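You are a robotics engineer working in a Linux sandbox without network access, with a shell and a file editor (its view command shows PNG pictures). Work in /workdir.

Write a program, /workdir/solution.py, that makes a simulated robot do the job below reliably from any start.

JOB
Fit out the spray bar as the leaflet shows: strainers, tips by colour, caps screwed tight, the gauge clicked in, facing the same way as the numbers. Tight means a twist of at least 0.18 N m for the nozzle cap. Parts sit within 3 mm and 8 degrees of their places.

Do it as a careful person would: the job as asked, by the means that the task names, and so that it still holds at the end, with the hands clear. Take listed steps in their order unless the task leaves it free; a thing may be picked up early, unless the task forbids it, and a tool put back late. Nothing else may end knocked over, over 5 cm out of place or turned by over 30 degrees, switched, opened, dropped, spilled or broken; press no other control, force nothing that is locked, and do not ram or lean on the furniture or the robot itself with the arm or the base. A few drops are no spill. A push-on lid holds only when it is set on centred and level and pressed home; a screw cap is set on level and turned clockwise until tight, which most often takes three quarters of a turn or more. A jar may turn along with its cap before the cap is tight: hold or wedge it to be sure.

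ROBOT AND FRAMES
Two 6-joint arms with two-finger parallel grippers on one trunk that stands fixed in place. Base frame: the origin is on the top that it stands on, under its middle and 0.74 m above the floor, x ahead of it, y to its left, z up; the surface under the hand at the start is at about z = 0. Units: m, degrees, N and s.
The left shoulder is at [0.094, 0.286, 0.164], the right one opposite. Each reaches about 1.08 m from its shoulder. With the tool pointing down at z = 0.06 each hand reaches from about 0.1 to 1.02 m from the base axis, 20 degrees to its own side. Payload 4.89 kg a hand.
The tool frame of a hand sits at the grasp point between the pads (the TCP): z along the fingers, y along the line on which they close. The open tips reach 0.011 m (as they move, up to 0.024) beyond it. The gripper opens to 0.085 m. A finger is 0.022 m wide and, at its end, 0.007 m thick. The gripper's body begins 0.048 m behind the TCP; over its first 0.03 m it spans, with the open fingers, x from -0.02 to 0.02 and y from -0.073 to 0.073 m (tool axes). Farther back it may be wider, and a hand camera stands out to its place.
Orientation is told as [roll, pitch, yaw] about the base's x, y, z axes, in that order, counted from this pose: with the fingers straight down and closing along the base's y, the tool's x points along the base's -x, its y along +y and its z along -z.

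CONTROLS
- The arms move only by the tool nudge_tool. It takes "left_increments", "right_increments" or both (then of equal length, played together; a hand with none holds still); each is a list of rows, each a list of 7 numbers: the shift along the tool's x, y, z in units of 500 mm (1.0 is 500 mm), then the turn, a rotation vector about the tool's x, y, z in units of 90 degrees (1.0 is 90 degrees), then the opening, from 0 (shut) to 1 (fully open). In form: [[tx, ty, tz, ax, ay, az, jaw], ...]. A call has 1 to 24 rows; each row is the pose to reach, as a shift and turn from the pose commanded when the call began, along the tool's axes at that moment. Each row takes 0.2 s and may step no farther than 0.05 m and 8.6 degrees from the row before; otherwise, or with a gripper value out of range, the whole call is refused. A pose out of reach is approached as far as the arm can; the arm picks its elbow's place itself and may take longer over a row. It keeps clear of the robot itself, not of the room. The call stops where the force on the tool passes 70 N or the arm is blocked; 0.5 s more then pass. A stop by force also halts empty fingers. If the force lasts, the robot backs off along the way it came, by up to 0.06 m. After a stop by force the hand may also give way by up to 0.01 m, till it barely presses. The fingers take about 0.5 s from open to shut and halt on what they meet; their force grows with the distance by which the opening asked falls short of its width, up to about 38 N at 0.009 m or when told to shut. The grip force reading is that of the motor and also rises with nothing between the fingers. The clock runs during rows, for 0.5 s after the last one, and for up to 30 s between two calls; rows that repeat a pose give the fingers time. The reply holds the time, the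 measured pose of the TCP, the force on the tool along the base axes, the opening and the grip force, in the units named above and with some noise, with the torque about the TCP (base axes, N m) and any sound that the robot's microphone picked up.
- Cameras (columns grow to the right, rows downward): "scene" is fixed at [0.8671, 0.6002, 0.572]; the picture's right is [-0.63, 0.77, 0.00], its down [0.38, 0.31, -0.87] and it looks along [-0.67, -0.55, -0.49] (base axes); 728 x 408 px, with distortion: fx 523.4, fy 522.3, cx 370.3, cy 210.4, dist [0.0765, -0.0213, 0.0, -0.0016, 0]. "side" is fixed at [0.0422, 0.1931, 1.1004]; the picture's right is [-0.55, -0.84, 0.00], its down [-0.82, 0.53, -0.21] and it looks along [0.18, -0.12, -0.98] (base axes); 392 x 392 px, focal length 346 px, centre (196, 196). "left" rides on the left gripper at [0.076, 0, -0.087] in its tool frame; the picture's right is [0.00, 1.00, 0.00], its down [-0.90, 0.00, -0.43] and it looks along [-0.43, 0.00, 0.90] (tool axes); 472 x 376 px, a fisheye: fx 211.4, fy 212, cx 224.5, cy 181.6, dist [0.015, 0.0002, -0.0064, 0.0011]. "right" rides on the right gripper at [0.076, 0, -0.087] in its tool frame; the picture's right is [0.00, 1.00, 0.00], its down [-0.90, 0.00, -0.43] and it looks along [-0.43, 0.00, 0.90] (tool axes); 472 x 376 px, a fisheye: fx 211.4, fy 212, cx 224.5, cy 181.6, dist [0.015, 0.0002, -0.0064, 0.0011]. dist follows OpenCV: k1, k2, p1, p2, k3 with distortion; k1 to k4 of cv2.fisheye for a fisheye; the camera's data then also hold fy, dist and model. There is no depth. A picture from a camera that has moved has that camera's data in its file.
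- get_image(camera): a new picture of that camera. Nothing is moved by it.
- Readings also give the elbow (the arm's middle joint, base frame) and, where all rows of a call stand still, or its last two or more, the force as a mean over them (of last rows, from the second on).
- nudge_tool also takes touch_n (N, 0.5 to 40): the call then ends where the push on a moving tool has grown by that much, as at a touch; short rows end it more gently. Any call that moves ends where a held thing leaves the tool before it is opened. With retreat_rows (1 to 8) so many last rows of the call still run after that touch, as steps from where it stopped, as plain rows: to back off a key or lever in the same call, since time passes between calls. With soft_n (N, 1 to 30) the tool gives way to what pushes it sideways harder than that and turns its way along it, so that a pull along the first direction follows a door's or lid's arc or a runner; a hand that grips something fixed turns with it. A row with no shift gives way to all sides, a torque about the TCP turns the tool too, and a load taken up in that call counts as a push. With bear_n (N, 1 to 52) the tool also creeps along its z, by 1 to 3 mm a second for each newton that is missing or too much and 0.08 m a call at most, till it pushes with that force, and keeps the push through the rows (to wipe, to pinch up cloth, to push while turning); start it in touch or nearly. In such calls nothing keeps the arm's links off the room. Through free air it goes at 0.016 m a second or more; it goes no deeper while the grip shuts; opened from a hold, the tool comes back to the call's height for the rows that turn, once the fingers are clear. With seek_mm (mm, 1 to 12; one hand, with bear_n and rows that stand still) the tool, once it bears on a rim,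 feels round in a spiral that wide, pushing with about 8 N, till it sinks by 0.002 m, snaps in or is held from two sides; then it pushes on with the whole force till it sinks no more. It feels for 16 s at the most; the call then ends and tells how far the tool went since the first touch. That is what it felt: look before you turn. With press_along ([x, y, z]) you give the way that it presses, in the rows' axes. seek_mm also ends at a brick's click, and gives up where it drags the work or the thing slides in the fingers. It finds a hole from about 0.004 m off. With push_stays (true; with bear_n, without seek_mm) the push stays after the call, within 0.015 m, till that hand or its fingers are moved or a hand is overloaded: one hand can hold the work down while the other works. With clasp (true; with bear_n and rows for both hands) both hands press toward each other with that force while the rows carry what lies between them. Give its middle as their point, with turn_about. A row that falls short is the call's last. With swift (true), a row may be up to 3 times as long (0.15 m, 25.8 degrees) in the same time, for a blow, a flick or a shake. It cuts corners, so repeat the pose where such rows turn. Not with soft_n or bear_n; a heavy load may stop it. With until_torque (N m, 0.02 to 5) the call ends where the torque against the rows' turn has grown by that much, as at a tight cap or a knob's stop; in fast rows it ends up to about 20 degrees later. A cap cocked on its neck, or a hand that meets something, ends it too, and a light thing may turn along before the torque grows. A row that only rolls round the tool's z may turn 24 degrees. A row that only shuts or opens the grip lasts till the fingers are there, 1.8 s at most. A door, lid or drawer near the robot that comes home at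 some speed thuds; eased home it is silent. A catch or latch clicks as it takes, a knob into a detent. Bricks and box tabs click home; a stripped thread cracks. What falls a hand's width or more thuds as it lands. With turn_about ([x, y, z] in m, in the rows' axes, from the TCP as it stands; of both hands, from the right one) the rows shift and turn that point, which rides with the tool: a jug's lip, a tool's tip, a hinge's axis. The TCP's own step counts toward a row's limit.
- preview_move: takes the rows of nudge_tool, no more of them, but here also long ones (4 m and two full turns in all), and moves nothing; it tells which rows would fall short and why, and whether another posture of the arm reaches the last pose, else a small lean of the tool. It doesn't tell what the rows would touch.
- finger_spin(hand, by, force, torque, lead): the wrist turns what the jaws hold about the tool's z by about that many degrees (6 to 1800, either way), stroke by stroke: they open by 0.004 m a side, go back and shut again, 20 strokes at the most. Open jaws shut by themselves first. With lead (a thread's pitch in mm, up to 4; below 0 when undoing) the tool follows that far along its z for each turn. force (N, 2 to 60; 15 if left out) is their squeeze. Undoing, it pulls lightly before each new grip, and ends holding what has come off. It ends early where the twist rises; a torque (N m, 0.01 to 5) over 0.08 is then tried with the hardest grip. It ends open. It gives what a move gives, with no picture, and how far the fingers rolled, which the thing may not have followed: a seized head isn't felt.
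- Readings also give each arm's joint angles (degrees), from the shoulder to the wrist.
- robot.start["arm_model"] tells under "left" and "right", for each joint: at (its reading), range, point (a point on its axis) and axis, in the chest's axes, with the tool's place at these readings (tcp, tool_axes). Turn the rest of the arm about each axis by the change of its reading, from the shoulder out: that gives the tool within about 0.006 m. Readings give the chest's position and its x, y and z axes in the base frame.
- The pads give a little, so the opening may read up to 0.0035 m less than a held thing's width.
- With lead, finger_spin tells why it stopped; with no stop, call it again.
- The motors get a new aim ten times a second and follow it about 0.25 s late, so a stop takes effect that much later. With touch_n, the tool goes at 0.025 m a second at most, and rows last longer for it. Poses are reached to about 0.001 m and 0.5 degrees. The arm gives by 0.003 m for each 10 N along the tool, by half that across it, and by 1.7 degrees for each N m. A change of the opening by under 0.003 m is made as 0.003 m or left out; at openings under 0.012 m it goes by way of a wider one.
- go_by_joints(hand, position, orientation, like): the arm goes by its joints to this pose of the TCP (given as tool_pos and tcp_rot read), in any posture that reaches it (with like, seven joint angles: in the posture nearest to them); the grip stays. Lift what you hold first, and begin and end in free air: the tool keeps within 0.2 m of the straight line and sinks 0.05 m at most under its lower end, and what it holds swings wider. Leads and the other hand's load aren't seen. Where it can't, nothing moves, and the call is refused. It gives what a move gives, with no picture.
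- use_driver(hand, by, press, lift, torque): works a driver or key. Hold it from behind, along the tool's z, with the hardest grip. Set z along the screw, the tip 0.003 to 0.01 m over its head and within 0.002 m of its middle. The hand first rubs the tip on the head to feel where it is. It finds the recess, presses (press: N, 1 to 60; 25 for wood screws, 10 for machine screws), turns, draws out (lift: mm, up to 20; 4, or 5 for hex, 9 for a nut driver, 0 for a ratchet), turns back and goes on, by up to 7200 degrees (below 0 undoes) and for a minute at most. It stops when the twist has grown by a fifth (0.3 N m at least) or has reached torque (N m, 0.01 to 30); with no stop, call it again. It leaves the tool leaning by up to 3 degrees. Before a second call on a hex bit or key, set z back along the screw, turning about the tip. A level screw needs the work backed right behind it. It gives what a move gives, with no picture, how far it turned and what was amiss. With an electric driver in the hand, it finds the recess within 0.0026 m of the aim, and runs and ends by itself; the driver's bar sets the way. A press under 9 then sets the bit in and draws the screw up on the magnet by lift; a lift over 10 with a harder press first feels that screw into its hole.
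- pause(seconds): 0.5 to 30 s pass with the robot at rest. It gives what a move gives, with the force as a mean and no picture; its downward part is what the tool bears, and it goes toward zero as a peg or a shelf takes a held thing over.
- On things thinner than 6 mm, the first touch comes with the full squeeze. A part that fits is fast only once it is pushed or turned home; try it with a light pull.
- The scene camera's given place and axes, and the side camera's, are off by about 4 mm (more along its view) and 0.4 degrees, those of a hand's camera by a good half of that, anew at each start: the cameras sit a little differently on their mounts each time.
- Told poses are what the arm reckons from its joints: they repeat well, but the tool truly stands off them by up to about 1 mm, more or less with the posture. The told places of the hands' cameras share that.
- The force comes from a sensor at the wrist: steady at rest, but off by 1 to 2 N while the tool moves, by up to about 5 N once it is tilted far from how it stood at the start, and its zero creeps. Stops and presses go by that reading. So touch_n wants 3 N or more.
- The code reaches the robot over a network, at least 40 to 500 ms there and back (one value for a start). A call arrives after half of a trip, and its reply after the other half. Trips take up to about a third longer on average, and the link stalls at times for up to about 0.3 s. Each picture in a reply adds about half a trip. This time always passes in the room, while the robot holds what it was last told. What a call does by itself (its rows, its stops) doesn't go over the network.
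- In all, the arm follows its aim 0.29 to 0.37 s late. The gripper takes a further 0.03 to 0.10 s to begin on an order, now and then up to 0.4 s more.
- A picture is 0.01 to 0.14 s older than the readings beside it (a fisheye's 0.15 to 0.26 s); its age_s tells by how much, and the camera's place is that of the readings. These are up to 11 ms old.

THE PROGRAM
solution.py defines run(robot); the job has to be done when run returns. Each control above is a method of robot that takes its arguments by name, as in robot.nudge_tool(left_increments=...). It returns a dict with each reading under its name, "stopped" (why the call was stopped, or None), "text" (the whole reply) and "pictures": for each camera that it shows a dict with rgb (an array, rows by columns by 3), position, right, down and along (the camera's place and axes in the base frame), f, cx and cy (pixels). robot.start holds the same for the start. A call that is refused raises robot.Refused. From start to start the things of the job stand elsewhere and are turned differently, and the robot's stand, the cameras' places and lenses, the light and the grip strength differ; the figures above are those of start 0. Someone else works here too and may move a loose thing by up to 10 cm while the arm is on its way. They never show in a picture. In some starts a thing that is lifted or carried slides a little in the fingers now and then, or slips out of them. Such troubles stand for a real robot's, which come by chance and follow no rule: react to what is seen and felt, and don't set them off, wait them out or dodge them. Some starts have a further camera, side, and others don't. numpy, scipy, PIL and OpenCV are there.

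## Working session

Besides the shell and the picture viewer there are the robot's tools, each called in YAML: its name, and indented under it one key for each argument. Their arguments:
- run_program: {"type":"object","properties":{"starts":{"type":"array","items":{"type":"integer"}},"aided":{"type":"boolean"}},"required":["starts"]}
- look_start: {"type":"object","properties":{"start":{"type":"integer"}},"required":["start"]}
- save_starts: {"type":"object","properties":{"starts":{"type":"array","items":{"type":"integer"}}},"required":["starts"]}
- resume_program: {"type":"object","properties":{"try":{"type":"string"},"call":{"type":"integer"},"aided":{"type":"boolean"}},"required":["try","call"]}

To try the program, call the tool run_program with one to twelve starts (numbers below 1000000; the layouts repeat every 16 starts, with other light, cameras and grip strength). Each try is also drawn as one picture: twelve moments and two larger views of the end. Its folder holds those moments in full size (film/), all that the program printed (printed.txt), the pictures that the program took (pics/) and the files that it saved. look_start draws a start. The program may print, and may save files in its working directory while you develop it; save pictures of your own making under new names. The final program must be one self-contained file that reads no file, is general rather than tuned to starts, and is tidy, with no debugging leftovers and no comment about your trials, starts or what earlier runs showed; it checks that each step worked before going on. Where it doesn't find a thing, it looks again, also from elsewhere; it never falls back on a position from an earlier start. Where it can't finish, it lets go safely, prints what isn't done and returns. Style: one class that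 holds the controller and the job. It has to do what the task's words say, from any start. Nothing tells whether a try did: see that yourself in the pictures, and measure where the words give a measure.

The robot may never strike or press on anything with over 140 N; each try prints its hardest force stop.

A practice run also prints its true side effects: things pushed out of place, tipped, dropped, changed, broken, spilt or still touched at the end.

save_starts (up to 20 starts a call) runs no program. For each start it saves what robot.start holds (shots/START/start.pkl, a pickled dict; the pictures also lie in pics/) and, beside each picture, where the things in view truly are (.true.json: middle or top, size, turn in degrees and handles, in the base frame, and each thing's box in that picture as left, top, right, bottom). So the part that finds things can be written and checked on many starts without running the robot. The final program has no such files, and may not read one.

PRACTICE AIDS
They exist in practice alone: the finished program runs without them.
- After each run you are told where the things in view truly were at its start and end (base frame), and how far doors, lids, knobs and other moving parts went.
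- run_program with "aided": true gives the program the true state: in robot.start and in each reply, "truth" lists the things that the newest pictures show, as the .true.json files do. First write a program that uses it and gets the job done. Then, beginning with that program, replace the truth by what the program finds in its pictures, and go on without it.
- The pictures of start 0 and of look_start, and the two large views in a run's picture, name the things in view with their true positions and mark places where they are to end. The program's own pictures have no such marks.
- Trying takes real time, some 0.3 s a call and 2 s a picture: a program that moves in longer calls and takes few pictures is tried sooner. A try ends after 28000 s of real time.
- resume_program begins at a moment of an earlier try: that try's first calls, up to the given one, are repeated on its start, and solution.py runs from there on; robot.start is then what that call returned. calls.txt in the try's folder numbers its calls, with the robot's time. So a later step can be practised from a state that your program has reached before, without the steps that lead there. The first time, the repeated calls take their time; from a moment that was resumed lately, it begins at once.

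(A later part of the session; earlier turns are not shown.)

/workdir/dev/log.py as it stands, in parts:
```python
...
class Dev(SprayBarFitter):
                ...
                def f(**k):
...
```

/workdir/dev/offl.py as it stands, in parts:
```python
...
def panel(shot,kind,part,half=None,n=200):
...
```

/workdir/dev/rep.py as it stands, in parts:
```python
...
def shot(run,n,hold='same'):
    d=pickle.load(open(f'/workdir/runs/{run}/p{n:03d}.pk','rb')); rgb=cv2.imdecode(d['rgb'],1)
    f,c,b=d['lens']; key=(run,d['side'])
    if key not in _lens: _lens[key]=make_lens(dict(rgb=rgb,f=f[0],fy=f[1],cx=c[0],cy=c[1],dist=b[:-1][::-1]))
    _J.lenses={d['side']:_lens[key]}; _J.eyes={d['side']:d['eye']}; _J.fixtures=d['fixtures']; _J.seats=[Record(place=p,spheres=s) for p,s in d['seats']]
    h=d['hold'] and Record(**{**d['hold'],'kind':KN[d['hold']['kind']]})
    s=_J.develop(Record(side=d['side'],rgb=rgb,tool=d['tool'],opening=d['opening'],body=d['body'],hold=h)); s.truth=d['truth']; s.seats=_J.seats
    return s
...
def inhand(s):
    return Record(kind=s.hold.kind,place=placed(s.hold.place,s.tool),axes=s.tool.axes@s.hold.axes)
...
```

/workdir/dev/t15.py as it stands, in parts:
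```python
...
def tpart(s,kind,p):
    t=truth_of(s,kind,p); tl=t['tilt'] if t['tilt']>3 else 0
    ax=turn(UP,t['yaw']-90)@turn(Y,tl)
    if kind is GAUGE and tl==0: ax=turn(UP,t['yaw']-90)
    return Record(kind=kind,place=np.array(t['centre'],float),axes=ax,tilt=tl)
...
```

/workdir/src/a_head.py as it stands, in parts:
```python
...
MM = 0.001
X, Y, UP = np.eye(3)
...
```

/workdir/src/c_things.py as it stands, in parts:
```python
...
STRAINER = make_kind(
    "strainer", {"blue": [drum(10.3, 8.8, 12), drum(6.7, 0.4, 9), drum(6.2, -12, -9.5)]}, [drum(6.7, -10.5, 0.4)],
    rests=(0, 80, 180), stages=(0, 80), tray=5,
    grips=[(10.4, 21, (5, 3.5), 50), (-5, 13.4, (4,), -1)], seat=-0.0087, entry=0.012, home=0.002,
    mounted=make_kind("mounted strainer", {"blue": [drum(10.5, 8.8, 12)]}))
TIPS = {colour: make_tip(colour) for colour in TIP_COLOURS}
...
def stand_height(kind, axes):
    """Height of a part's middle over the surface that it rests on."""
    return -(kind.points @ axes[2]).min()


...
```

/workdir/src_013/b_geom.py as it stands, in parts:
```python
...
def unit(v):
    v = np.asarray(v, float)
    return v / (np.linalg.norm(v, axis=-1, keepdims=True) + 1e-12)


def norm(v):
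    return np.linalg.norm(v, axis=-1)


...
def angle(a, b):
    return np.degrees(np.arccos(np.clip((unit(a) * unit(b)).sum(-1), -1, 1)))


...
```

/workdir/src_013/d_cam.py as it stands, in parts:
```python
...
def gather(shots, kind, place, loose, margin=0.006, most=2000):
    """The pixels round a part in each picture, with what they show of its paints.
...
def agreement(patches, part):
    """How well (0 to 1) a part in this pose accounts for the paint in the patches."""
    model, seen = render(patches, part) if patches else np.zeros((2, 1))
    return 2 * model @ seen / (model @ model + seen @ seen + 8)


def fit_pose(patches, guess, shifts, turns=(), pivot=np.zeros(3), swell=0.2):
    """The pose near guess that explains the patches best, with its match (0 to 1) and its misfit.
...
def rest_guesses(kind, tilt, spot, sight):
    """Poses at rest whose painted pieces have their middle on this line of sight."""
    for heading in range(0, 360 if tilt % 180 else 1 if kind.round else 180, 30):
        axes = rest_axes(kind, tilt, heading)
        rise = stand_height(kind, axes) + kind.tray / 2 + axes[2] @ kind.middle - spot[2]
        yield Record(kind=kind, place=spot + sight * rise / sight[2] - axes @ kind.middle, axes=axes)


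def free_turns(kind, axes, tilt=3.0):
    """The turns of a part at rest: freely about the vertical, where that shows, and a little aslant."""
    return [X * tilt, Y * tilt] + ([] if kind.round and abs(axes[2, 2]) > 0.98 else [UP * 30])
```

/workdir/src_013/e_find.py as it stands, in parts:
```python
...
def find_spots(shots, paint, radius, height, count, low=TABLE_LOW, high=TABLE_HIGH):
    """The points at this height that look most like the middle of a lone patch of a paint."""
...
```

```bash
cd /workdir && cat dev/log.py dev/rep.py dev/offl.py dev/dry.py dev/t26.py dev/build.sh dev/ed.py dev/t23.py dev/t24.py; ls runs | tail -30
```

```text
# ======== development logging (not part of the final program)
import pickle, time, traceback, sys
LOG = open("log.txt", "w")
STEPS = []; MISCHIEF = 0; FAULT = 0.25; RNG = np.random.default_rng()
def mm(v): return "(" + " ".join("%.1f" % x for x in np.asarray(v) * 1e3) + ")"
class Dev(SprayBarFitter):
    def __init__(self, robot):
        self.n = 0; self.truth = []; self.t0 = time.time(); self.calls = 0; self.brief = []
        outer = self
        class Spy:
            start = robot.start; Refused = robot.Refused
            def __getattr__(s, name):
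                def f(**k):
                    r = getattr(robot, name)(**k); outer.calls += 1
                    if name == "get_image":
                        t = r.get("truth"); outer.truth = (t if isinstance(t, list) else t["things"]) if t else []
                    else:
                        if name == "finger_spin" and not getattr(outer, "told", 0): outer.told = 1; outer.log([k for k in r if not k.startswith(("left", "right"))])
                        extra = [l for l in r["text"].split("\n") if not l.startswith(("left_", "right_", "chest", "clock", "stopped", "left joints", "right joints")) and l.strip()]
                        h = k.get("hand") or ("left" if "left_increments" in k else "right")
                        if extra or r["stopped"]: outer.log("    >", (r["stopped"] or "").replace("the force on the tool changed by as much as was asked; the commanded pose now lies", "TOUCH").replace("the commanded pose is now the measured one", "")[:(40 if "changed by as" in (r["stopped"] or "") else 300)], "|".join(extra)[:200], "F", r[h + "_wrist_force"], "op", r[h + "_opening"])
                    return r
                return f
        super().__init__(Spy())
        g = globals()
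        if STEPS: self.steps = [self.steps[k] for k in STEPS]
        def wrap(name, after):
            f = ORIG[name]
            def w(*a, **k):
                r = f(*a, **k); after(r, *a, **k); return r
            g[name] = w
        wrap("locate", lambda p, shots, kind, spot, tilts: len(shots) == 2 and self.log("  locate", kind.name, mm(p.place), "t%.0f h%.0f m%.2f" % (angle(p.axes[:, 2], UP), np.degrees(np.arctan2(p.axes[1, 2], p.axes[0, 2])), p.match), self.true(kind, p.place)))
        wrap("find_held", self.after_held)
        wrap("find_rim", lambda r, shots, guess: self.log("  rim", mm(r[0]), "m%.2f" % r[1], "d", mm(r[0] - guess)))
        wrap("find_upright", lambda p, shots, kind, place, rise: self.log("  upright", kind.name, mm(p.place), "m%.2f" % p.match, "d", mm(p.place - place), self.true(kind, p.place) if kind is not SOCKET else ""))
        wrap("face_dial", lambda r, shots, g: self.log("  dial", g.axes[:, 0].round(2), g.sure))
    def log(self, *a):
        print("%5.0f c%d" % (self.readings["clock"], self.calls), *a, file=LOG, flush=True)
    def nearest(self, kind, place):
        T = [t for t in self.truth if t["name"] in ("nozzle strainer", "spray tip", "nozzle cap", "pressure gauge") and t["name"][-3:] == kind.name[-3:]]
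        return min(T, key=lambda t: norm(np.array(t["centre"]) - place), default=None)
    def true(self, kind, place):
        t = self.nearest(kind, place)
        return "" if not t else "TRUE-est %s t%d y%d" % (mm(np.array(t["centre"]) - place), t["tilt"], t["yaw"])
    def after_held(self, new, shots, old):
        tool = shots[-1].tool; p = placed(new.place, tool); t = self.nearest(new.kind, p)
        self.log("  held d", mm(new.place - old.place), "turn", rotation_vector(new.axes @ old.axes.T).round(1), "m%.2f" % new.match, "tilt %.1f" % angle(tool.axes @ new.axes[:, 2], UP),
                 "" if not t else "TRUE-old(tool) %s t%d y%d" % (mm((np.array(t["centre"]) - tool.place) @ tool.axes - old.place), t["tilt"], t["yaw"]))
    def photograph(self, hand):
        p = super().photograph(hand); self.n += 1; p.number = self.n
        hold = p.hold and {**vars(p.hold), "kind": p.hold.kind.name}
        pickle.dump(dict(vars(p), hold=hold, rgb=cv2.imencode(".png", p.rgb)[1], truth=self.truth, eye=self.eyes[hand], lens=(self.lenses[hand].focal, self.lenses[hand].centre, self.lenses[hand].bend),
                         fixtures=self.fixtures, seats=[(s.place, s.spheres) for s in self.seats]), open("p%03d.pk" % self.n, "wb"))
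        return p
    def inspect(self, hand, pose, target):
        r = super().inspect(hand, pose, target)
        self.log("  inspect p%d-%d" % (self.n - 1, self.n), [((s.tool.place - pose.place) @ pose.axes * 1e3).round().astype(int).tolist() for s in r]); return r
    def take_stock(self, photos):
        super().take_stock(photos)
        self.log("stock p%d" % self.n, "eyes", [mm(self.eyes[h] - CAMERA_EYE) for h in HANDS], "socket", mm(self.seats[4].place), " ".join("%s%s%.2f" % (p.kind.name[:3], (p.place[:2] * 1e3).astype(int).tolist(), p.match) for p in self.loose))
    def plan(self, part, seat, clutter, last=None):
        pl = super().plan(part, seat, clutter, last); h = pl.pick.hold
        self.log("  plan", pl.hand, "c%.1f(%.1f %.1f %.1f) lean%d w%.0f" % (pl.cost, pl.pick.cost, pl.put.cost, h.cost, h.lean, h.width * 1e3), "tilt %.0f>%.0f" % (angle(pl.pick.axes[:, 2], -UP), angle(pl.put.axes[:, 2], -UP)),
                 "" if pl.goal.seat else "STAGE %s t%.0f" % (mm(pl.goal.place), angle(pl.goal.axes[:, 2], UP))); return pl
    def close_on(self, hand, pick):
        try: super().close_on(hand, pick)
        finally: self.log("  closed op %.1f" % (self.opening(hand) * 1e3), "off", mm(self.tool(hand).place - pick.place))
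    def lower(self, hand, put, rise):
        if rise and MISCHIEF and not self.shunned: put.place = put.place + direction(90, np.random.uniform(0, 360)) * MISCHIEF
        r = super().lower(hand, put, rise); self.log("  lowered short %.1f" % (r * 1e3), "F", self.readings[hand + "_wrist_force"]); return r
    def spin(self, hand, by, torque):
        r = super().spin(hand, by, torque); self.log("  spun", by, r, mm(self.tool(hand).place))
        if FAULT and by > 0 and len(self.steps) == 5 and not self.shunned and not r[1] and RNG.random() < 0.4: self.log("  COCK"); return 100, True
        return r
    def insert(self, hand, goal, like):
        if FAULT and len(self.shunned) < 1 and RNG.random() < FAULT:
            follow = self.follow; left = [RNG.integers(1, 12)]
            def broken(hand, places, axes, touch=None):
                n = min(left[0], max(len(places) - 4, 1)); follow(hand, places[:n], axes[:n]); self.held[hand] = None
                self.log("  DROP at", mm(self.tool(hand).place)); self.grip(hand, self.opening(hand) + 0.008); self.robot.pause(seconds=1.0); raise RuntimeError("dropped for a test")
            self.follow = broken
            try: super().insert(hand, goal, like)
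            finally: del self.follow
        super().insert(hand, goal, like)
    def feel_in(self, hand, *a):
        p = self.tool(hand).place; super().feel_in(hand, *a); self.log("  felt went", mm(self.tool(hand).place - p))
    def holds_fast(self, hand):
        r = super().holds_fast(hand); self.log("  fast", r); return r
    def attempt(self, kind, seat, number):
        self.log("==", kind.name, [s is seat for s in self.seats].index(True) + 1, "try", number, "real %.0f" % (time.time() - self.t0))
        return super().attempt(kind, seat, number)
    def setback(self, why):
        self.log("!! SETBACK", str(why)[:200]); self.brief.append(str(why)[:60])
ORIG = {n: globals()[n] for n in ("locate", "find_held", "find_rim", "find_upright", "face_dial")}
def run(robot):
    job = Dev(robot)
    try: job.run()
    except Exception: job.log(traceback.format_exc()); print(traceback.format_exc()[-600:])
    job.log("END real %.0f" % (time.time() - job.t0), "left", len(job.steps)); print("left", len(job.steps), "setbacks", len(job.brief))
exec(open('/workdir/dev/offl.py').read())
import re
KN={k.name:k for k in KINDS}
_J=SprayBarFitter.__new__(SprayBarFitter); _lens={}
def shot(run,n,hold='same'):
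    d=pickle.load(open(f'/workdir/runs/{run}/p{n:03d}.pk','rb')); rgb=cv2.imdecode(d['rgb'],1)
    f,c,b=d['lens']; key=(run,d['side'])
    if key not in _lens: _lens[key]=make_lens(dict(rgb=rgb,f=f[0],fy=f[1],cx=c[0],cy=c[1],dist=b[:-1][::-1]))
    _J.lenses={d['side']:_lens[key]}; _J.eyes={d['side']:d['eye']}; _J.fixtures=d['fixtures']; _J.seats=[Record(place=p,spheres=s) for p,s in d['seats']]
    h=d['hold'] and Record(**{**d['hold'],'kind':KN[d['hold']['kind']]})
    s=_J.develop(Record(side=d['side'],rgb=rgb,tool=d['tool'],opening=d['opening'],body=d['body'],hold=h)); s.truth=d['truth']; s.seats=_J.seats
    return s
def truth_of(s,kind,place):
    T=[t for t in s.truth if t['name'] in ("nozzle strainer","spray tip","nozzle cap","pressure gauge") and t['name'][-3:]==kind.name[-3:]]
    return min(T,key=lambda t:norm(np.array(t['centre'])-place),default=None)
def inhand(s):
    return Record(kind=s.hold.kind,place=placed(s.hold.place,s.tool),axes=s.tool.axes@s.hold.axes)
def events(run,word):
    L=open(f'/workdir/runs/{run}/log.txt').read().split('\n'); out=[]; n=None
    for l in L:
        m=re.search(r'inspect p(\d+)-',l)
        if m: n=int(m[1])
        if word in l: out.append((n,l))
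    return out
exec(open('/workdir/dev/load.py').read())
st=pickle.load(open('/workdir/shots/0/start.pkl','rb'))
ARMS={h:read_arm(st['arm_model'][h],np.array(st['chest position'])) for h in HANDS}
LENS=make_lens(st['pictures']['left'])
def tool_of(last,h): return Record(place=np.array(last[h+'_tool_pos']),axes=Rotation.from_euler('xyz',last[h+'_tcp_rot'],degrees=True).as_matrix()@DOWN)
def mk(p,h,off=np.zeros(3),solids=()):
    last=p['last']; tool=tool_of(last,h); op=last[h+'_opening']
    lens=make_lens(p)
    shot=Record(lens=lens,eye=placed(CAMERA_EYE+off,tool),axes=tool.axes@CAMERA_AXES,tool=tool,opening=op,rgb=p['rgb'])
    shot.sight=(lens.sight@shot.axes.T).astype(np.float32)
    hs=hand_spheres(op).copy(); hs[:,:3]=placed(hs[:,:3],tool)
    shot.hand=lens.outside|np.isfinite(np.min([solid_distance(shot,solid(placed(c,tool))) for c in gripper_pieces(op)],0))
    sp=[POST+[0,0,0,0.02]]
    for k in HANDS:
        t=tool_of(last,k); g=arm_spheres(ARMS[k],inverse(ARMS[k],t.place,t.axes),hand_spheres(last[k+'_opening']))
        sp+=[x[0] for x in (g[1:] if k==h else g)]
    shot.depth=np.min([sphere_distance(shot,np.vstack(sp))]+[solid_distance(shot,s) for s in solids],0)
    g=shot.eye[:2]-shot.sight[...,:2]*(shot.eye[2]/np.minimum(shot.sight[...,2:],-1e-3))
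    table=((g>TABLE_LOW)&(g<TABLE_HIGH)).all(-1)&~shot.hand&np.isinf(shot.depth)
    shot.layers=split_layers(p['rgb'],np.median(p['rgb'][table],0).astype(np.float32))
    return shot
def ld(f): return pickle.load(open(f,'rb'))
def draw(shot,pts,im=None,col=(0,255,255),sc=1):
    if im is None: im=cv2.resize(shot.rgb[:,:,::-1],None,fx=sc,fy=sc,interpolation=cv2.INTER_CUBIC)
    for u,v in project(shot,np.reshape(pts,(-1,3))): cv2.circle(im,(int(((u+.5)*sc-.5)*16),int(((v+.5)*sc-.5)*16)),10,col,-1,cv2.LINE_AA,4)
    return im

def scene_solids(lf,bar):
    return [solid(placed(LEAFLET*[1.1,1.05,1.05]-X*0.008,lf))]+[solid(placed(b,bar)) for b in BAR_BOXES]+[solid(placed(drum(12,50,76)+Y*y,bar)) for y in NECK_PLACES+(0,)]
def panel(shot,kind,part,half=None,n=200):
    c=project(shot,part.place); r=int((kind.reach+0.008)/norm(part.place-shot.eye)*212*1.15)+2
    x0,y0=int(c[0])-r,int(c[1])-r; sc=n/(2*r)
    M=np.array([[sc,0,-(x0-.5)*sc-.5],[0,sc,-(y0-.5)*sc-.5]])
    im=cv2.warpAffine(shot.rgb[:,:,::-1].copy(),M,(n,n),flags=cv2.INTER_CUBIC)
    al=np.zeros(shot.rgb.shape,np.uint8)
    for i,pn in enumerate(kind.paints): al[...,1+i]=shot.layers[pn]*255
    al[...,0]=shot.hand*160+np.isfinite(shot.depth)*90
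    al=cv2.warpAffine(al,M,(n,n),flags=cv2.INTER_LINEAR)
    for pn,pc in kind.pieces:
        if pn:
            uv=project(shot,placed(pc,part))@M[:,:2].T+M[:,2]; h=cv2.convexHull((uv*16).astype(np.int32))
            cv2.polylines(al,[h],True,(255,255,255),1,cv2.LINE_AA,4)
    return np.hstack([im,al])
OFF0={'left':np.array([-2.1,2.5,3.0])*MM,'right':np.array([-0.9,-1.2,3.9])*MM}
exec(open('/workdir/dev/offl.py').read())
from truth import things
def truth_part(t):
    n=t['name']; kind={'nozzle strainer':STRAINER,'spray tip':TIPS['red'],'nozzle cap':CAP,'pressure gauge':GAUGE}.get(n)
    if not kind: return None
    tl=t['tilt'] if t['tilt']>3 else 0
    ax=turn(UP,t['yaw']-90)@turn(Y,tl)
    if kind is GAUGE and tl==0: ax=turn(UP,t['yaw']-90)
    c=np.array(t['centre'],float); c[2]=max(c[2]-0.0005,stand_height(kind,ax))
    return Record(kind=kind,place=c,axes=ax,tilt=tl)
def setup(s):
    offs,lf,bar=pickle.load(open(f'data/s{s}/scene.pk','rb'))
    shots=[mk(ld(f'data/s{s}/{h}{k}.pkl'),h,offs[h]) for h in HANDS for k in (0,1)]
    bar=find_bar(shots)
    J=SprayBarFitter(Record(start=st)); J.floor=0.035
    J.overview=[mk(ld(f'data/s{s}/{h}{k}.pkl'),h,offs[h],scene_solids(lf,bar)) for h in HANDS for k in (0,1)]
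    J.fixtures=[solid(placed(LEAFLET*[1.1,1.05,1.05]-X*0.008,lf))]+[solid(placed(b,bar)) for b in BAR_BOXES]
    for y in NECK_PLACES+(0,):
        p=placed(np.array([0,y,NECK_TOP]),bar); J.seats.append(Record(place=p,axes=bar.axes@turn(UP,180),spheres=np.array([[*(p-UP*0.008),0.0135]])))
    J.loose=[p for p in map(truth_part,things(s)) if p]
    if s==6:
        for p in J.loose:
            if p.kind is GAUGE: p.axes=p.axes@turn(UP,180)
    return J
def desc(pl):
    h=pl.pick.hold
    return f"{pl.hand[0]} c{pl.cost:.1f}({pl.pick.cost:.1f},{pl.put.cost:.1f},{h.cost:.1f}) lean{h.lean} w{h.width*1e3:.0f} tilt{angle(pl.pick.axes[:,2],-UP):.0f}>{angle(pl.put.axes[:,2],-UP):.0f}"+('' if pl.goal.seat else f" STAGE {pl.goal.place.round(2)} t{angle(pl.goal.axes[:,2],UP):.0f}")
if __name__=='__main__':
  for s in map(int,sys.argv[1:]):
    t0=time.time(); J=setup(s); print('==',s,'setup %.1f'%(time.time()-t0),J.seats[4].place.round(3),np.array(J.free_spots())[:,:2].round(2).tolist()); t0=time.time(); n={}
    for kind in (STRAINER,TIPS['red'],CAP,GAUGE):
        for i,p in enumerate([p for p in J.loose if p.kind is kind]):
            seat=J.seats[4 if kind is GAUGE else i]; t1=time.time()
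            try:
                pl=J.plan(p,seat,find_clutter(J.overview,p,0.004)); d=desc(pl)
                if pl.cost>2.5 or kind is GAUGE: print('  ',kind.name,(p.place*1e3).round().astype(int),p.tilt,d,'%.1fs'%(time.time()-t1))
            except RuntimeError as e: print('  FAIL',kind.name,p.place,p.tilt,e)
            J.loose=[q for q in J.loose if q is not p]; seat.spheres=np.vstack([seat.spheres,carried(kind.spheres,seat.place+UP*kind.seat,np.eye(3))])
    print('   t',round(time.time()-t0,1))
exec(open('/workdir/dev/t15.py').read().split("if __name__")[0])
P=[]
for run in sys.argv[1:]:
    seen=set()
    for n,l in events(run,' locate '):
        m=re.search(r'locate (.*?) \((.*?)\) t(\d+) h(\S+) m(\S+) TRUE-est \((.*?)\) t(\d+)',l)
        if not m or abs(int(m[3])-int(m[7]))<12 or float(m[5])<0.85 or n in seen: continue
        seen.add(n); kind=KN[m[1]]; p=np.array(m[2].split(),float)*MM; ss=[shot(run,n),shot(run,n+1)]
        a,b=[truth_of(s,kind,p) for s in ss]
        spot=find_spots(ss,kind.paints[0],kind.radius,0.012,1,p-0.02,p+0.02)[0]
        F=[locate(ss,kind,spot,(t,)) for t in kind.rests]
        pat=gather(ss,kind,p,True,margin=0.008); mis=[(np.subtract(*render(pat,f))**2).sum() for f in F]
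        print(run[9:],n,m[1],'est',m[3],'true',m[7],'moved',((np.array(a['centre'])-b['centre'])*1e3).round(),a['yaw']-b['yaw'],['t%.0f %.2f %.0f'%(angle(f.axes[:,2],UP),f.match,x) for f,x in zip(F,mis)])
        P+=[panel(s,kind,F[np.argmin(mis)],n=150) for s in ss]
while len(P)%4: P.append(P[0]*0)
cv2.imwrite('v/a.png',np.vstack([np.hstack(P[k:k+4]) for k in range(0,len(P),4)]))
#!/bin/sh
cd /workdir; cat src/?_*.py > solution.py; [ "$1" = final ] || cat dev/log.py >> solution.py; python3 -m py_compile solution.py && wc -l solution.py
def sub(f,a,b):
    s=open(f).read(); assert s.count(a)==1,(f,s.count(a),a); open(f,'w').write(s.replace(a,b))
H,G,T,C,F,J=['/workdir/src/'+n+'.py' for n in ('a_head','b_geom','c_things','d_cam','e_find','f_job')]; L='/workdir/dev/log.py'
exec(open('/workdir/dev/rep.py').read())
exec("def fake"+open('/workdir/dev/t10.py').read().split("def fake")[1].split("if __name__")[0])
def job(run,n):
    d=pickle.load(open(f'/workdir/runs/{run}/p{n:03d}.pk','rb')); J=SprayBarFitter(Record(start=st)); J.floor=0.035
    J.fixtures=d['fixtures']; J.seats=[Record(place=p,spheres=s) for p,s in d['seats']]
    for h in HANDS: fake(J,h,J.parked(h))
    return J
def show(J,hand,place,axes):
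    q=inverse(J.arms[hand],place,axes); _,_,sk=forward(J.arms[hand],q); hub,bend,wrist=sk[0,4:]
    S=np.array([[*(a+unit(a-b)*e),0.04] for a,b in ((hub,bend),(bend,wrist),(wrist,place)) for e in (0,0.02,0.03)])
    print(q.round(),hub.round(3),(J.thing_gaps(S)*1e3).round().reshape(3,3).tolist())
if __name__=='__main__':
  print(vars(ARMS['left']))
  for run,n,kind,lean,spot,tilt,dz in (('014_start47',36,STRAINER,140,(180,-90,8.6),80,17.4),('013_start23',86,TIPS['red'],100,(185,-170,11.4),41,24.9)):
    J=job(run,n); H=[h for h in J.holds[kind.name] if h.lean==lean and h.cost==1 and h.width==(0.0134 if kind is STRAINER else 0.021)]
    for hd in (90,270,180,0):
        for p in J.rate('left',Record(kind=kind,place=np.array(spot)*MM,axes=rest_axes(kind,tilt,hd)),H):
            print(run,hd,round(p.cost,1),end=' '); show(J,'left',p.place+UP*dz*MM,p.axes)
exec(open('/workdir/dev/rep.py').read())
def overlay(run,n,at,half=70,sc=3,boxes=True):
    s=shot(run,n); im=cv2.resize(s.rgb[:,:,::-1],None,fx=sc,fy=sc,interpolation=cv2.INTER_CUBIC)
    if boxes:
        y=unit((s.seats[0].place-s.seats[4].place)*[1,1,0]); bar=Record(place=s.seats[4].place*[1,1,0],axes=frame(UP,y))
        for b in BAR_BOXES:
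            for i in range(8):
                for k in (1,2,4):
                    if not i&k: draw(s,placed(np.linspace(b[i],b[i|k],int(norm(b[i]-b[i|k])/0.003)+2),bar),im,sc=sc)
    c=(project(s,np.array(at)*MM)*sc).astype(int); h=half*sc
    im=cv2.copyMakeBorder(im,h,h,h,h,0); return im[c[1]:c[1]+2*h,c[0]:c[0]+2*h]
if __name__=='__main__':
  P=[overlay('014_start34',n,(260,90,20)) for n in (63,64,65,66,67,68)]
  cv2.imwrite('v/a.png',np.vstack([np.hstack(P[:3]),np.hstack(P[3:])]))
012_start3
012_start4
012_start5
012_start6
012_start7
012_start9
013_start17
013_start18
013_start19
013_start20
013_start22
013_start23
013_start25
013_start27
013_start28
013_start29
013_start30
013_start31
014_start32
014_start34
014_start35
014_start36
014_start37
014_start38
014_start39
014_start40
014_start42
014_start43
014_start44
014_start47
```

```bash
cd /workdir && ls runs/014_start38 | grep -v '\.pk' ; cut -c1-190 runs/014_start38/log.txt | head -120
```

```text
calls.txt
film
film.png
log.txt
pics
printed.txt
solution.py
   23 c12 stock p4 eyes ['(-1.7 0.9 0.2)', '(-1.3 1.0 2.7)'] socket (298.0 -173.0 74.5) gau[332, -318]0.94 cap[180, -383]0.95 cap[359, -407]0.94 cap[126, -232]0.94 cap[239, -218]0.92 gre[342
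   23 c12 == strainer 1 try 0 real 67
   23 c12   plan left c1.4(1.1 0.3 0.0) lean20 w21 tilt 20>20 
   42 c16   inspect p5-6 [[-11, -40, -60], [-12, 40, -59]]
   42 c16   locate strainer (253.8 270.7 17.0) t0 h0 m0.96 TRUE-est (1.2 0.3 -0.0) t0 y-90
   42 c16   plan left c1.4(1.1 0.3 0.0) lean20 w21 tilt 20>20 
   52 c19   closed op 20.4 off (0.0 0.2 0.4)
   59 c24   inspect p7-8 [[-12, 39, -59], [-12, -59, -60]]
   59 c24   held d (-0.2 -0.0 -0.1) turn [ 0. -0.  0.] m0.94 tilt 0.2 TRUE-old(tool) (-0.8 -0.1 0.2) t1 y-45
   59 c24   rim (299.1 84.1 74.6) m0.58 d (1.1 0.1 0.1)
   64 c27     > stopped in row 14 (left hand): TOUCH on   F [-0.1, 0.1, 0.7] op 0.0204
   67 c27   lowered short 17.5 F [-0.1, 0.1, 0.7]
   67 c28     > stopped in row 2 (left hand): it sank and bears again, or is held from two sides;  the left tool went since the first touch: [0.0003, 0.0011, -0.0003] F [-0.7, -1.4, 2.4] op 
   74 c28   felt went (0.3 0.8 -14.1)
   82 c34   inspect p9-10 [[-14, 40, -60], [-13, -40, -59]]
   82 c34   upright mounted strainer (299.2 84.4 65.2) m0.94 d (0.0 0.3 -0.6) TRUE-est (0.8 0.6 0.8) t0 y-46
   82 c34 == strainer 2 try 0 real 140
   82 c34   plan left c4.1(2.8 1.2 0.0) lean-40 w21 tilt 40>40 
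   92 c39   inspect p11-12 [[-38, 40, -77], [-38, -40, -77]]
   92 c39   locate strainer (153.9 331.7 12.0) t0 h0 m0.96 TRUE-est (0.1 0.3 0.0) t0 y-170
   92 c39   plan left c4.1(2.8 1.2 0.0) lean-40 w21 tilt 40>40 
  101 c42   closed op 20.4 off (0.5 0.1 -0.3)
  110 c47   inspect p13-14 [[-21, 40, -58], [-22, -40, -57]]
  110 c47   held d (-0.2 -0.2 -0.0) turn [ 0.  -0.3  0. ] m0.89 tilt 0.1 TRUE-old(tool) (-1.1 -0.8 0.1) t1 y114
  110 c47   rim (299.4 18.7 73.7) m0.58 d (1.4 -0.3 -0.8)
  114 c50     > stopped in row 15 (left hand): TOUCH on   F [-0.2, -0.7, -1.1] op 0.0204
  118 c50   lowered short 17.0 F [-0.2, -0.7, -1.1]
  118 c51     >  the left tool went since the first touch: [-0.0011, -0.0007, -0.001] F [-5.5, 4.8, 7.8] op 0.0204
  138 c51   felt went (-1.1 -1.1 -13.7)
  147 c57   inspect p15-16 [[-19, 40, -59], [-18, -39, -59]]
  147 c57   upright mounted strainer (299.1 19.4 65.7) m0.96 d (-0.3 0.7 -0.1) TRUE-est (-0.1 0.6 0.3) t0 y112
  147 c57 == strainer 3 try 0 real 225
  147 c57   plan left c3.4(2.2 1.2 0.0) lean40 w21 tilt 40>40 
  155 c61   inspect p17-18 [[-8, -41, -57], [-9, 41, -58]]
  155 c61   locate strainer (210.7 418.5 12.0) t0 h0 m0.96 TRUE-est (0.3 0.5 0.0) t0 y-94
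  155 c61   plan left c3.4(2.2 1.2 0.0) lean40 w21 tilt 40>40 
  164 c64   closed op 20.4 off (-0.3 -0.1 -0.1)
  169 c66   DROP at (372.1 268.2 132.9)
  170 c68 !! SETBACK dropped for a test
  174 c69 == strainer 3 try 1 real 252
  192 c79 stock p22 eyes ['(-1.7 0.9 0.2)', '(-1.3 1.0 2.7)'] socket (298.0 -173.0 74.5) gau[331, -319]0.94 cap[179, -383]0.96 cap[125, -232]0.94 cap[359, -407]0.94 cap[239, -218]0.93 gre[34
  192 c79   plan left c2.0(2.0 0.1 0.0) lean10 w21 tilt 10>10 
  207 c83   inspect p23-24 [[-14, -40, -60], [-13, 40, -59]]
  207 c83   locate strainer (369.1 267.8 11.9) t0 h0 m0.98 TRUE-est (7.9 0.2 1.1) t38 y-101
  207 c83   plan left c2.0(1.6 0.1 0.3) lean10 w21 tilt 10>10 
  216 c86   closed op 20.8 off (0.0 0.2 0.1)
  230 c92   inspect p25-26 [[-14, -60, -60], [-14, 40, -60]]
  230 c92   held d (-0.1 -0.1 -0.0) turn [0. 0. 0.] m0.92 tilt 0.2 TRUE-old(tool) (-6.1 -2.0 -2.1) t38 y49
  230 c92   rim (300.1 -44.6 74.4) m0.51 d (2.1 1.4 -0.1)
  234 c95     > stopped in row 13 (left hand): TOUCH on   F [1.2, 0.0, 0.1] op 0.0208
  237 c95   lowered short 19.9 F [1.2, 0.0, 0.1]
  237 c96     > stopped in row 2 (left hand): it sank and bears again, or is held from two sides;  the left tool went since the first touch: [0.0021, 0.0019, -0.0125] F [0.9, 0.0, 1.5] op 0.
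  244 c96   felt went (1.8 1.3 -12.9)
  252 c102   inspect p27-28 [[-13, -39, -60], [-13, 39, -60]]
  252 c102   upright mounted strainer (298.2 -44.0 67.6) m0.87 d (-1.9 0.6 1.8) TRUE-est (-5.2 2.0 13.4) t88 y67
  252 c102 == strainer 4 try 0 real 343
  252 c102   plan left c1.1(1.0 0.1 0.0) lean10 w21 tilt 10>10 
  260 c106   inspect p29-30 [[-14, 60, -60], [-13, -20, -60]]
  260 c106   locate strainer (30.6 136.0 12.0) t0 h0 m0.95 TRUE-est (1.4 -1.0 0.0) t0 y-19
  260 c106   plan left c1.3(1.2 0.1 0.0) lean10 w21 tilt 10>10 
  269 c109   closed op 19.9 off (-0.3 0.1 1.0)
  278 c114   inspect p31-32 [[-13, -60, -61], [-13, 40, -60]]
  278 c114   held d (-0.0 -0.0 -0.0) turn [ 0. -0.  0.] m0.96 tilt 0.1 TRUE-old(tool) (0.3 0.2 0.2) t0 y-93
  278 c114   rim (299.7 -109.2 74.2) m0.56 d (1.7 1.8 -0.3)
  288 c118     > stopped in row 4 (left hand): TOUCH on t  F [0.7, -0.4, 0.2] op 0.0199
  290 c118   lowered short 2.8 F [0.7, -0.4, 0.2]
  298 c124   inspect p33-34 [[-13, 40, -59], [-13, -40, -59]]
  298 c124   upright mounted strainer (299.3 -109.5 65.5) m0.94 d (-0.4 -0.2 -0.3) TRUE-est (0.7 -0.5 0.5) t0 y-92
  298 c124 == red tip 1 try 0 real 395
  298 c124   plan left c0.6(0.6 0.1 0.0) lean10 w13 tilt 10>10 
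  308 c129   inspect p35-36 [[-14, -40, -60], [-13, 40, -60]]
  308 c129   locate red tip (343.2 270.7 18.0) t0 h0 m0.98 TRUE-est (1.8 0.3 -0.0) t0 y-93
  308 c129   plan left c0.8(0.7 0.1 0.0) lean10 w13 tilt 10>10 
  317 c132   closed op 12.7 off (0.2 0.3 0.2)
  325 c137   inspect p37-38 [[-14, 40, -59], [-13, -40, -60]]
  325 c137   held d (-0.5 -0.1 -0.3) turn [ 0.  -0.3  0. ] m0.96 tilt 0.6 TRUE-old(tool) (-0.2 0.4 -0.2) t0 y-153
  325 c137   upright mounted strainer (298.8 85.5 65.5) m0.94 d (-0.4 1.4 -0.3) TRUE-est (1.2 -0.5 0.5) t0 y-46
  330 c140     > stopped in row 16 (left hand): TOUCH on   F [1.1, 0.2, 1.4] op 0.0127
  334 c140   lowered short 0.3 F [1.1, 0.2, 1.4]
  343 c146   inspect p39-40 [[-14, 40, -60], [-13, -40, -60]]
  343 c146   upright mounted tip (298.1 85.7 83.5) m0.97 d (-1.1 1.7 -0.3) TRUE-est (0.9 -0.7 0.5) t0 y-153
  343 c146 == yellow tip 2 try 0 real 444
  343 c146   plan left c0.0(0.0 0.0 0.0) lean0 w13 tilt 0>0 
  350 c150   inspect p41-42 [[-13, -40, -61], [-15, 40, -60]]
  350 c150   locate yellow tip (496.2 350.0 12.0) t0 h0 m0.92 TRUE-est (0.8 1.0 -0.0) t0 y-175
  350 c150   plan left c0.0(0.0 0.0 0.0) lean0 w13 tilt 0>0 
  359 c153   closed op 12.7 off (-0.2 -0.1 -0.9)
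  362 c155   DROP at (488.0 312.6 90.2)
  364 c157 !! SETBACK dropped for a test
  368 c158 == yellow tip 2 try 1 real 467
  386 c168 stock p46 eyes ['(-1.7 0.9 0.2)', '(-1.3 1.0 2.7)'] socket (298.0 -173.0 74.5) gau[332, -319]0.94 cap[183, -380]0.96 cap[360, -405]0.94 cap[125, -232]0.94 cap[239, -219]0.93 gre[3
  386 c168   plan left c0.0(0.0 0.0 0.0) lean0 w13 tilt 0>0 
  400 c172   inspect p47-48 [[-14, -40, -61], [-16, 40, -60]]
  400 c172   locate yellow tip (490.3 317.8 17.9) t0 h0 m0.92 TRUE-est (2.7 1.2 -6.9) t40 y165
  400 c172   plan left c0.0(0.0 0.0 0.0) lean0 w13 tilt 0>0 
  409 c175   closed op 0.0 off (1.7 0.4 3.4)
  409 c175 !! SETBACK the fingers missed the yellow tip
  413 c177 == yellow tip 2 try 2 real 522
  413 c177   plan left c0.0(0.0 0.0 0.0) lean0 w13 tilt 0>0 
  421 c181   inspect p49-50 [[-15, -40, -60], [-14, 40, -59]]
  421 c181   locate yellow tip (493.2 310.1 11.4) t41 h32 m0.97 TRUE-est (-0.2 0.9 -0.4) t41 y169
  421 c181   plan left c2.4(2.3 0.1 0.0) lean-10 w13 tilt 31>10 
  429 c185   inspect p51-52 [[-10, 40, -58], [-9, -40, -59]]
  429 c185   locate yellow tip (490.7 308.7 12.1) t0 h0 m0.96 TRUE-est (2.3 2.3 -1.1) t41 y169
  429 c185   plan left c0.7(0.6 0.1 0.0) lean10 w13 tilt 10>10 
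  438 c188   closed op 13.2 off (-0.2 -0.2 -0.0)
  446 c193   inspect p53-54 [[-13, 41, -60], [-14, -40, -60]]
  446 c193   held d (-3.3 0.1 -2.2) turn [0.  5.4 0. ] m0.95 tilt 5.4 TRUE-old(tool) (-3.4 0.3 -0.4) t32 y169
  446 c193   upright mounted strainer (298.9 19.2 65.2) m0.94 d (-0.5 0.5 -0.6) TRUE-est (0.1 0.8 0.8) t0 y112
  451 c196     > stopped in row 11 (left hand): TOUCH on   F [0.2, 0.2, 2.0] op 0.0132
  454 c196   lowered short 7.4 F [0.2, 0.2, 2.0]
  454 c197     > stopped in row 2 (left hand): it sank and bears again, or is held from two sides;  the left tool went since the first touch: [0.0037, 0.0032, -0.003] F [-2.4, -0.5, 2.1] op 
  470 c197   felt went (3.8 3.2 -3.4)
  470 c197 !! SETBACK the yellow tip doesn't go in
  482 c201     > stopped in row 11 (left hand): TOUCH on   F [-0.7, -1.2, 3.5] op 0.0132
  485 c201   lowered short 1.8 F [-0.7, -1.2, 3.5]
  488 c203 == yellow tip 2 try 3 real 618
  494 c207   inspect p55-56 [[-14, 40, -60], [-13, -40, -60]]
  494 c207   upright mounted tip (298.0 24.9 64.8) m0.00 d (-1.4 6.3 -19.0) TRUE-est (1.0 60.1 19.2) t0 y-153
  494 c207   plan right c0.9(0.9 0.1 0.0) lean10 w13 tilt 31>10 
```

```bash
cd /workdir && grep -h "SETBACK" runs/014_*/log.txt | sed 's/.*SETBACK //' | cut -c1-90 | sort | uniq -c | sort -rn; grep -l leant runs/01[34]_*/log.txt; grep -h leant runs/01[34]_*/log.txt | cut -c1-330; cat dev/t15.py dev/t10.py
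```

```text
     30 the fingers met something on their way to the green tip
     27 dropped for a test
      7 no grip reaches the cap
      5 the cap doesn't screw down
      4 the fingers missed the yellow tip
      4 the fingers missed the red tip
      4 no grip reaches the green tip
      3 the cap isn't where it was seen
      2 the yellow tip doesn't go in
      2 the fingers missed the strainer
      1 the yellow tip isn't where it was seen
      1 the strainer slipped out of the fingers
      1 the right hand fell short of its aim
      1 the red tip isn't seated
      1 the red tip doesn't go in
      1 the left hand fell short of its aim
      1 the green tip isn't seen clearly
      1 the fingers missed the cap
      1 the cap isn't seated
      1 the cap doesn't go in
      1 a pose is out of reach
runs/013_start23/log.txt
runs/014_start36/log.txt
runs/014_start47/log.txt
  576 c296     > stopped in row 11 (left hand): the arm was blocked (forearm on something outside);  the left forearm leant on something, up to 79 N|hardest press of base, trunk or arm so far: 78 N|stops so far: 1 F [-2.1, 3.5, -2.2] op 0.0204
 2224 c732     >  the right wrist leant on something, up to 13 N F [1.3, 0.2, 1.0] op 0.0389
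  279 c135     > stopped in row 8 (left hand): the arm was blocked (forearm on something outside);  the left forearm leant on something, up to 101 N|hardest press of base, trunk or arm so far: 99 N|stops so far: 1 F [3.7, 0.8, -0.4] op 0.0133
exec(open('/workdir/dev/rep.py').read())
def tpart(s,kind,p):
    t=truth_of(s,kind,p); tl=t['tilt'] if t['tilt']>3 else 0
    ax=turn(UP,t['yaw']-90)@turn(Y,tl)
    if kind is GAUGE and tl==0: ax=turn(UP,t['yaw']-90)
    return Record(kind=kind,place=np.array(t['centre'],float),axes=ax,tilt=tl)
def locs(run):
    for n,l in events(run,' locate '):
        m=re.search(r'locate (.*?) \((.*?)\).* m(\S+) TRUE-est \((.*?)\)',l)
        if m: yield n,KN[m[1]],np.array(m[2].split(),float)*MM,float(m[3]),np.array(m[4].split(),float)
if __name__=='__main__':
  P=[]
  for run in sys.argv[1:]:
    for n,kind,p,m,e in locs(run):
        if norm(e)<2.2 or m<0.7: continue
        ss=[shot(run,n),shot(run,n+1)]; T=tpart(ss[1],kind,p)
        print(run[9:],n,kind.name,ss[0].side,e,'base %.0f'%angle(ss[0].eye-p,ss[1].eye-p),'far %.0f'%(norm(ss[0].eye-p)*1e3)); P+=[panel(s,kind,T,n=200) for s in ss]
  while len(P)%4: P.append(P[0]*0)
  cv2.imwrite('v/a.png',np.vstack([np.hstack(P[k:k+4]) for k in range(0,len(P),4)]))
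exec(open('/workdir/dev/dry.py').read().split("if __name__")[0])
def fake(J,hand,q,op=0.054):
    P,A,_=forward(J.arms[hand],np.reshape(q,(1,6))); r=dict(J.readings)
    r[hand+'_tool_pos']=P[0].tolist(); r[hand+'_tcp_rot']=Rotation.from_matrix(A[0]@DOWN).as_euler('xyz',degrees=True).tolist(); r[hand+'_joint angles']=np.insert(np.ravel(q),2,0).tolist(); r[hand+'_opening']=op; J.readings=r
if __name__=='__main__':
    J=setup(1); G=[p for p in J.loose if p.kind is GAUGE][0]; J.loose=[G]
    fake(J,'left',J.parked('left')); fake(J,'right',inverse(J.arms['right'],[0.3,-0.06,0.14],DOWN))
    def follow(hand,places,axes,touch=None):
        q=inverse(J.arms[hand],places[-1],axes[-1]); print('follow',len(places),q.round(),J.room(hand,q).round(4)); fake(J,hand,q)
    J.follow=follow; J.photograph=lambda h:None; J.develop=lambda p:None
    pl=J.plan(G,J.seats[4],find_clutter(J.overview,G,0.006)); print(desc(pl),inverse(J.arms['right'],pl.pick.place,pl.pick.axes).round())
    J.inspect('right',pl.pick,G.place)
```

```bash
cd /workdir && export OMP_NUM_THREADS=1 && cat > dev/t27.py <<'E'
exec(open('/workdir/dev/t15.py').read().split("if __name__")[0])
run='014_start38'; P=[]
for n,p in ((23,(369.1,267.8,11.9)),(24,(369.1,267.8,11.9)),(27,(298.2,-44,67.6)),(28,(298.2,-44,67.6))):
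    s=shot(run,n); P.append(panel(s,STRAINER,Record(kind=STRAINER,place=np.array(p)*MM,axes=np.eye(3)),n=230))
for n in (25,26):
    s=shot(run,n); P.append(panel(s,STRAINER,inhand(s),n=230))
for n,p in ((47,(490.3,317.8,17.9)),(48,(490.3,317.8,17.9)),(51,(490.7,308.7,12.1)),(52,(490.7,308.7,12.1))):
    s=shot(run,n); P.append(panel(s,TIPS['yellow'],Record(kind=TIPS['yellow'],place=np.array(p)*MM,axes=np.eye(3)),n=230))
cv2.imwrite('v/a.png',np.vstack([np.hstack(P[k:k+2]) for k in range(0,len(P),2)]))
E
python3 dev/t27.py
```

```text
(no output)
```

View /workdir/v/a.png

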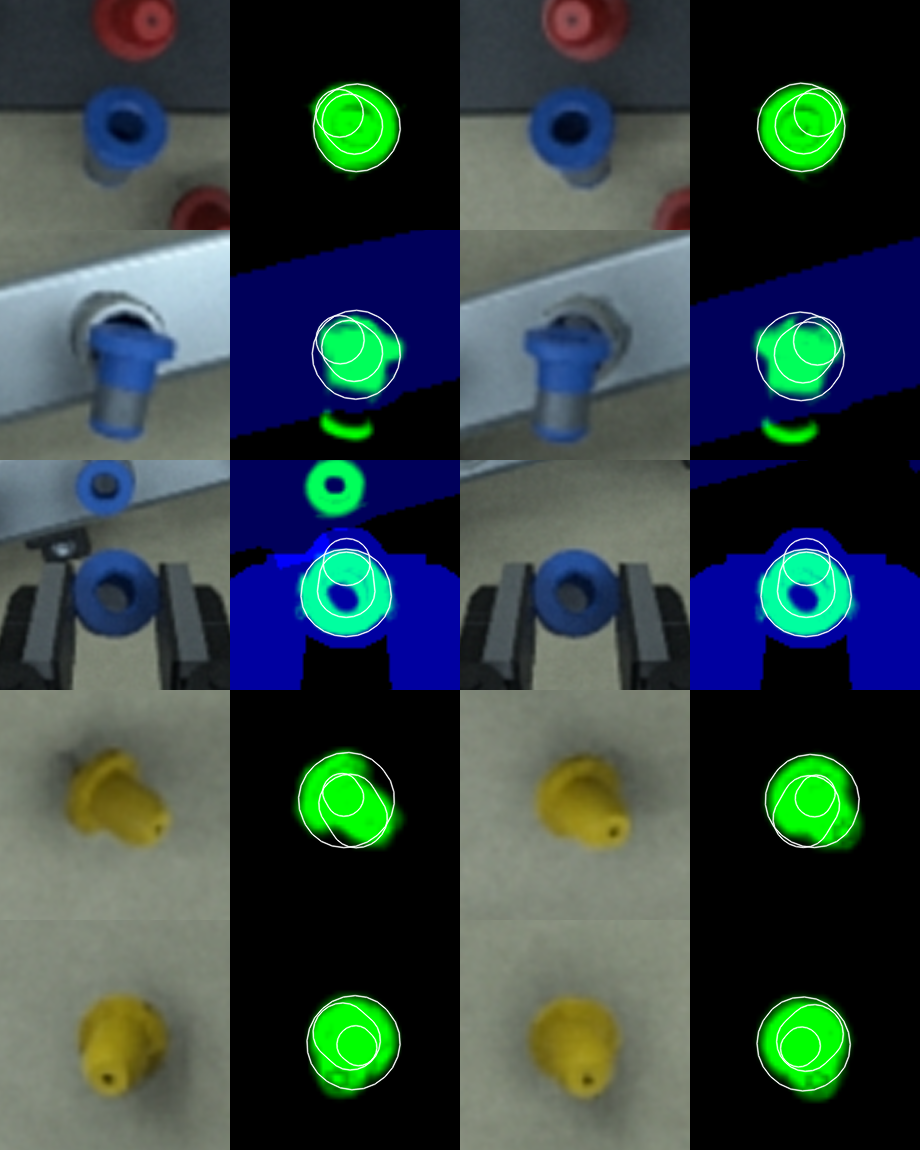

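```bash
cd /workdir && export OMP_NUM_THREADS=1 && cat > dev/t28.py <<'E'
exec(open('/workdir/dev/t15.py').read().split("if __name__")[0])
for run,n,p in (('014_start38',47,(490.3,317.8,17.9)),('014_start38',51,(490.7,308.7,12.1))):
    ss=[shot(run,n),shot(run,n+1)]; kind=TIPS['yellow']; p=np.array(p)*MM
    spot=find_spots(ss,kind.paints[0],kind.radius,0.012,5,p-0.13,p+0.13); print(spot); spot=spot[0]
    T=tpart(ss[1],kind,p); print('true',T.place,T.tilt,np.degrees(np.arctan2(T.axes[1,2],T.axes[0,2])))
    sight = np.mean([unit(s.eye - spot) / norm(s.eye - spot) ** 2 for s in ss], 0)
    patches = gather(ss, kind, spot, True, margin=0.008, most=900)
    print([len(q.pixels) for q in patches],'true agreement',agreement(patches,T))
    for tilt in kind.rests:
        for g in rest_guesses(kind,tilt,spot,sight):
            t0=time.time(); f=fit_pose(patches,g,np.eye(3)*0.01,free_turns(kind,g.axes,1.0)); foot=f.place[2]-stand_height(kind,f.axes)
            print(tilt,'h%4.0f a%.2f'%(np.degrees(np.arctan2(g.axes[1,2],g.axes[0,2])),agreement(patches,g)),'-> h%4.0f t%3.0f m%.3f mis %.1f foot %.1f'%(np.degrees(np.arctan2(f.axes[1,2],f.axes[0,2])),angle(f.axes[:,2],UP),f.match,f.misfit,foot*1e3),'%.2fs'%(time.time()-t0))
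E
python3 dev/t28.py
```

```text
[[0.4893 0.3168 0.012 ]]
true [0.493 0.319 0.011] 40 74.999999999925
[818, 836] true agreement 0.9330759707745223
0 h   0 a0.83 -> h 119 t  0 m0.927 mis 40.1 foot 3.4 0.06s
41 h   0 a0.77 -> h  51 t 41 m0.964 mis 15.6 foot -0.8 0.08s
41 h  30 a0.80 -> h  52 t 41 m0.964 mis 13.2 foot -0.8 0.06s
41 h  60 a0.81 -> h  53 t 41 m0.964 mis 12.7 foot -0.8 0.06s
41 h  90 a0.78 -> h  53 t 41 m0.964 mis 14.2 foot -0.8 0.08s
41 h 120 a0.79 -> h  54 t 41 m0.964 mis 17.5 foot -0.8 0.20s
41 h 150 a0.86 -> h 166 t 41 m0.924 mis 42.8 foot 2.3 0.04s
41 h 180 a0.91 -> h 170 t 41 m0.924 mis 42.7 foot 2.2 0.06s
41 h-150 a0.90 -> h-149 t 40 m0.916 mis 49.5 foot -0.6 0.05s
41 h-120 a0.87 -> h-118 t 41 m0.919 mis 47.2 foot -1.5 0.06s
41 h -90 a0.82 -> h-116 t 41 m0.919 mis 48.0 foot -1.2 0.06s
41 h -60 a0.76 -> h-115 t 41 m0.919 mis 50.8 foot -1.3 0.11s
41 h -30 a0.74 -> h  51 t 41 m0.964 mis 20.0 foot -0.8 0.18s
108 h   0 a0.77 -> h  27 t108 m0.934 mis 36.0 foot 2.7 0.12s
108 h  30 a0.80 -> h  31 t108 m0.935 mis 35.0 foot 2.5 0.10s
108 h  60 a0.79 -> h  32 t108 m0.934 mis 36.1 foot 2.7 0.13s
108 h  90 a0.76 -> h  34 t108 m0.934 mis 39.1 foot 2.7 0.21s
108 h 120 a0.78 -> h 144 t108 m0.829 mis 102.5 foot -0.8 0.22s
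108 h 150 a0.82 -> h 151 t108 m0.830 mis 99.8 foot -1.4 0.07s
108 h 180 a0.85 -> h-175 t108 m0.865 mis 78.9 foot 0.6 0.07s
108 h-150 a0.87 -> h-149 t108 m0.868 mis 79.0 foot 2.6 0.08s
108 h-120 a0.86 -> h-119 t108 m0.879 mis 72.4 foot 5.1 0.06s
108 h -90 a0.86 -> h -89 t109 m0.891 mis 65.9 foot 2.6 0.08s
108 h -60 a0.81 -> h -79 t109 m0.892 mis 66.5 foot 2.4 0.10s
108 h -30 a0.76 -> h -34 t109 m0.872 mis 80.8 foot -0.0 0.07s
[[0.4897 0.3077 0.012 ]]
true [0.493 0.311 0.011] 41 78.99999999992099
[877, 875] true agreement 0.9041036256660153
0 h   0 a0.94 -> h -34 t  0 m0.956 mis 19.3 foot 1.0 0.04s
41 h   0 a0.77 -> h  31 t 41 m0.963 mis 14.8 foot -0.6 0.11s
41 h  30 a0.77 -> h  32 t 41 m0.963 mis 13.7 foot -0.6 0.07s
41 h  60 a0.76 -> h  33 t 41 m0.963 mis 14.5 foot -0.6 0.09s
41 h  90 a0.77 -> h  34 t 41 m0.963 mis 17.3 foot -0.6 0.25s
41 h 120 a0.81 -> h 123 t 40 m0.927 mis 42.7 foot -4.3 0.07s
41 h 150 a0.84 -> h 127 t 40 m0.927 mis 43.5 foot -4.1 0.22s
41 h 180 a0.87 -> h 167 t 40 m0.917 mis 51.6 foot -2.5 0.14s
41 h-150 a0.89 -> h-152 t 40 m0.908 mis 58.5 foot -2.0 0.06s
41 h-120 a0.89 -> h -92 t 40 m0.919 mis 50.6 foot -3.0 0.22s
41 h -90 a0.87 -> h -82 t 40 m0.920 mis 48.3 foot -3.4 0.13s
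41 h -60 a0.83 -> h -60 t 40 m0.925 mis 45.0 foot -3.7 0.07s
41 h -30 a0.79 -> h -21 t 40 m0.932 mis 38.9 foot -3.4 0.15s
108 h   0 a0.79 -> h   7 t109 m0.875 mis 79.1 foot -0.2 0.14s
108 h  30 a0.78 -> h  30 t108 m0.883 mis 74.1 foot 0.6 0.12s
108 h  60 a0.78 -> h  50 t109 m0.882 mis 74.6 foot -0.4 0.15s
108 h  90 a0.78 -> h  83 t108 m0.859 mis 90.0 foot -1.1 0.16s
108 h 120 a0.80 -> h 126 t109 m0.873 mis 82.4 foot 2.2 0.09s
108 h 150 a0.83 -> h 159 t109 m0.901 mis 62.9 foot 0.5 0.11s
108 h 180 a0.86 -> h-179 t109 m0.905 mis 60.7 foot -1.2 0.09s
108 h-150 a0.89 -> h-149 t109 m0.904 mis 61.0 foot -0.9 0.05s
108 h-120 a0.89 -> h-121 t109 m0.907 mis 59.2 foot -0.9 0.05s
108 h -90 a0.85 -> h -99 t109 m0.906 mis 59.9 foot -0.4 0.09s
108 h -60 a0.81 -> h -99 t109 m0.906 mis 61.6 foot -0.4 0.41s
108 h -30 a0.79 -> h -27 t109 m0.866 mis 86.3 foot -2.1 0.18s
```

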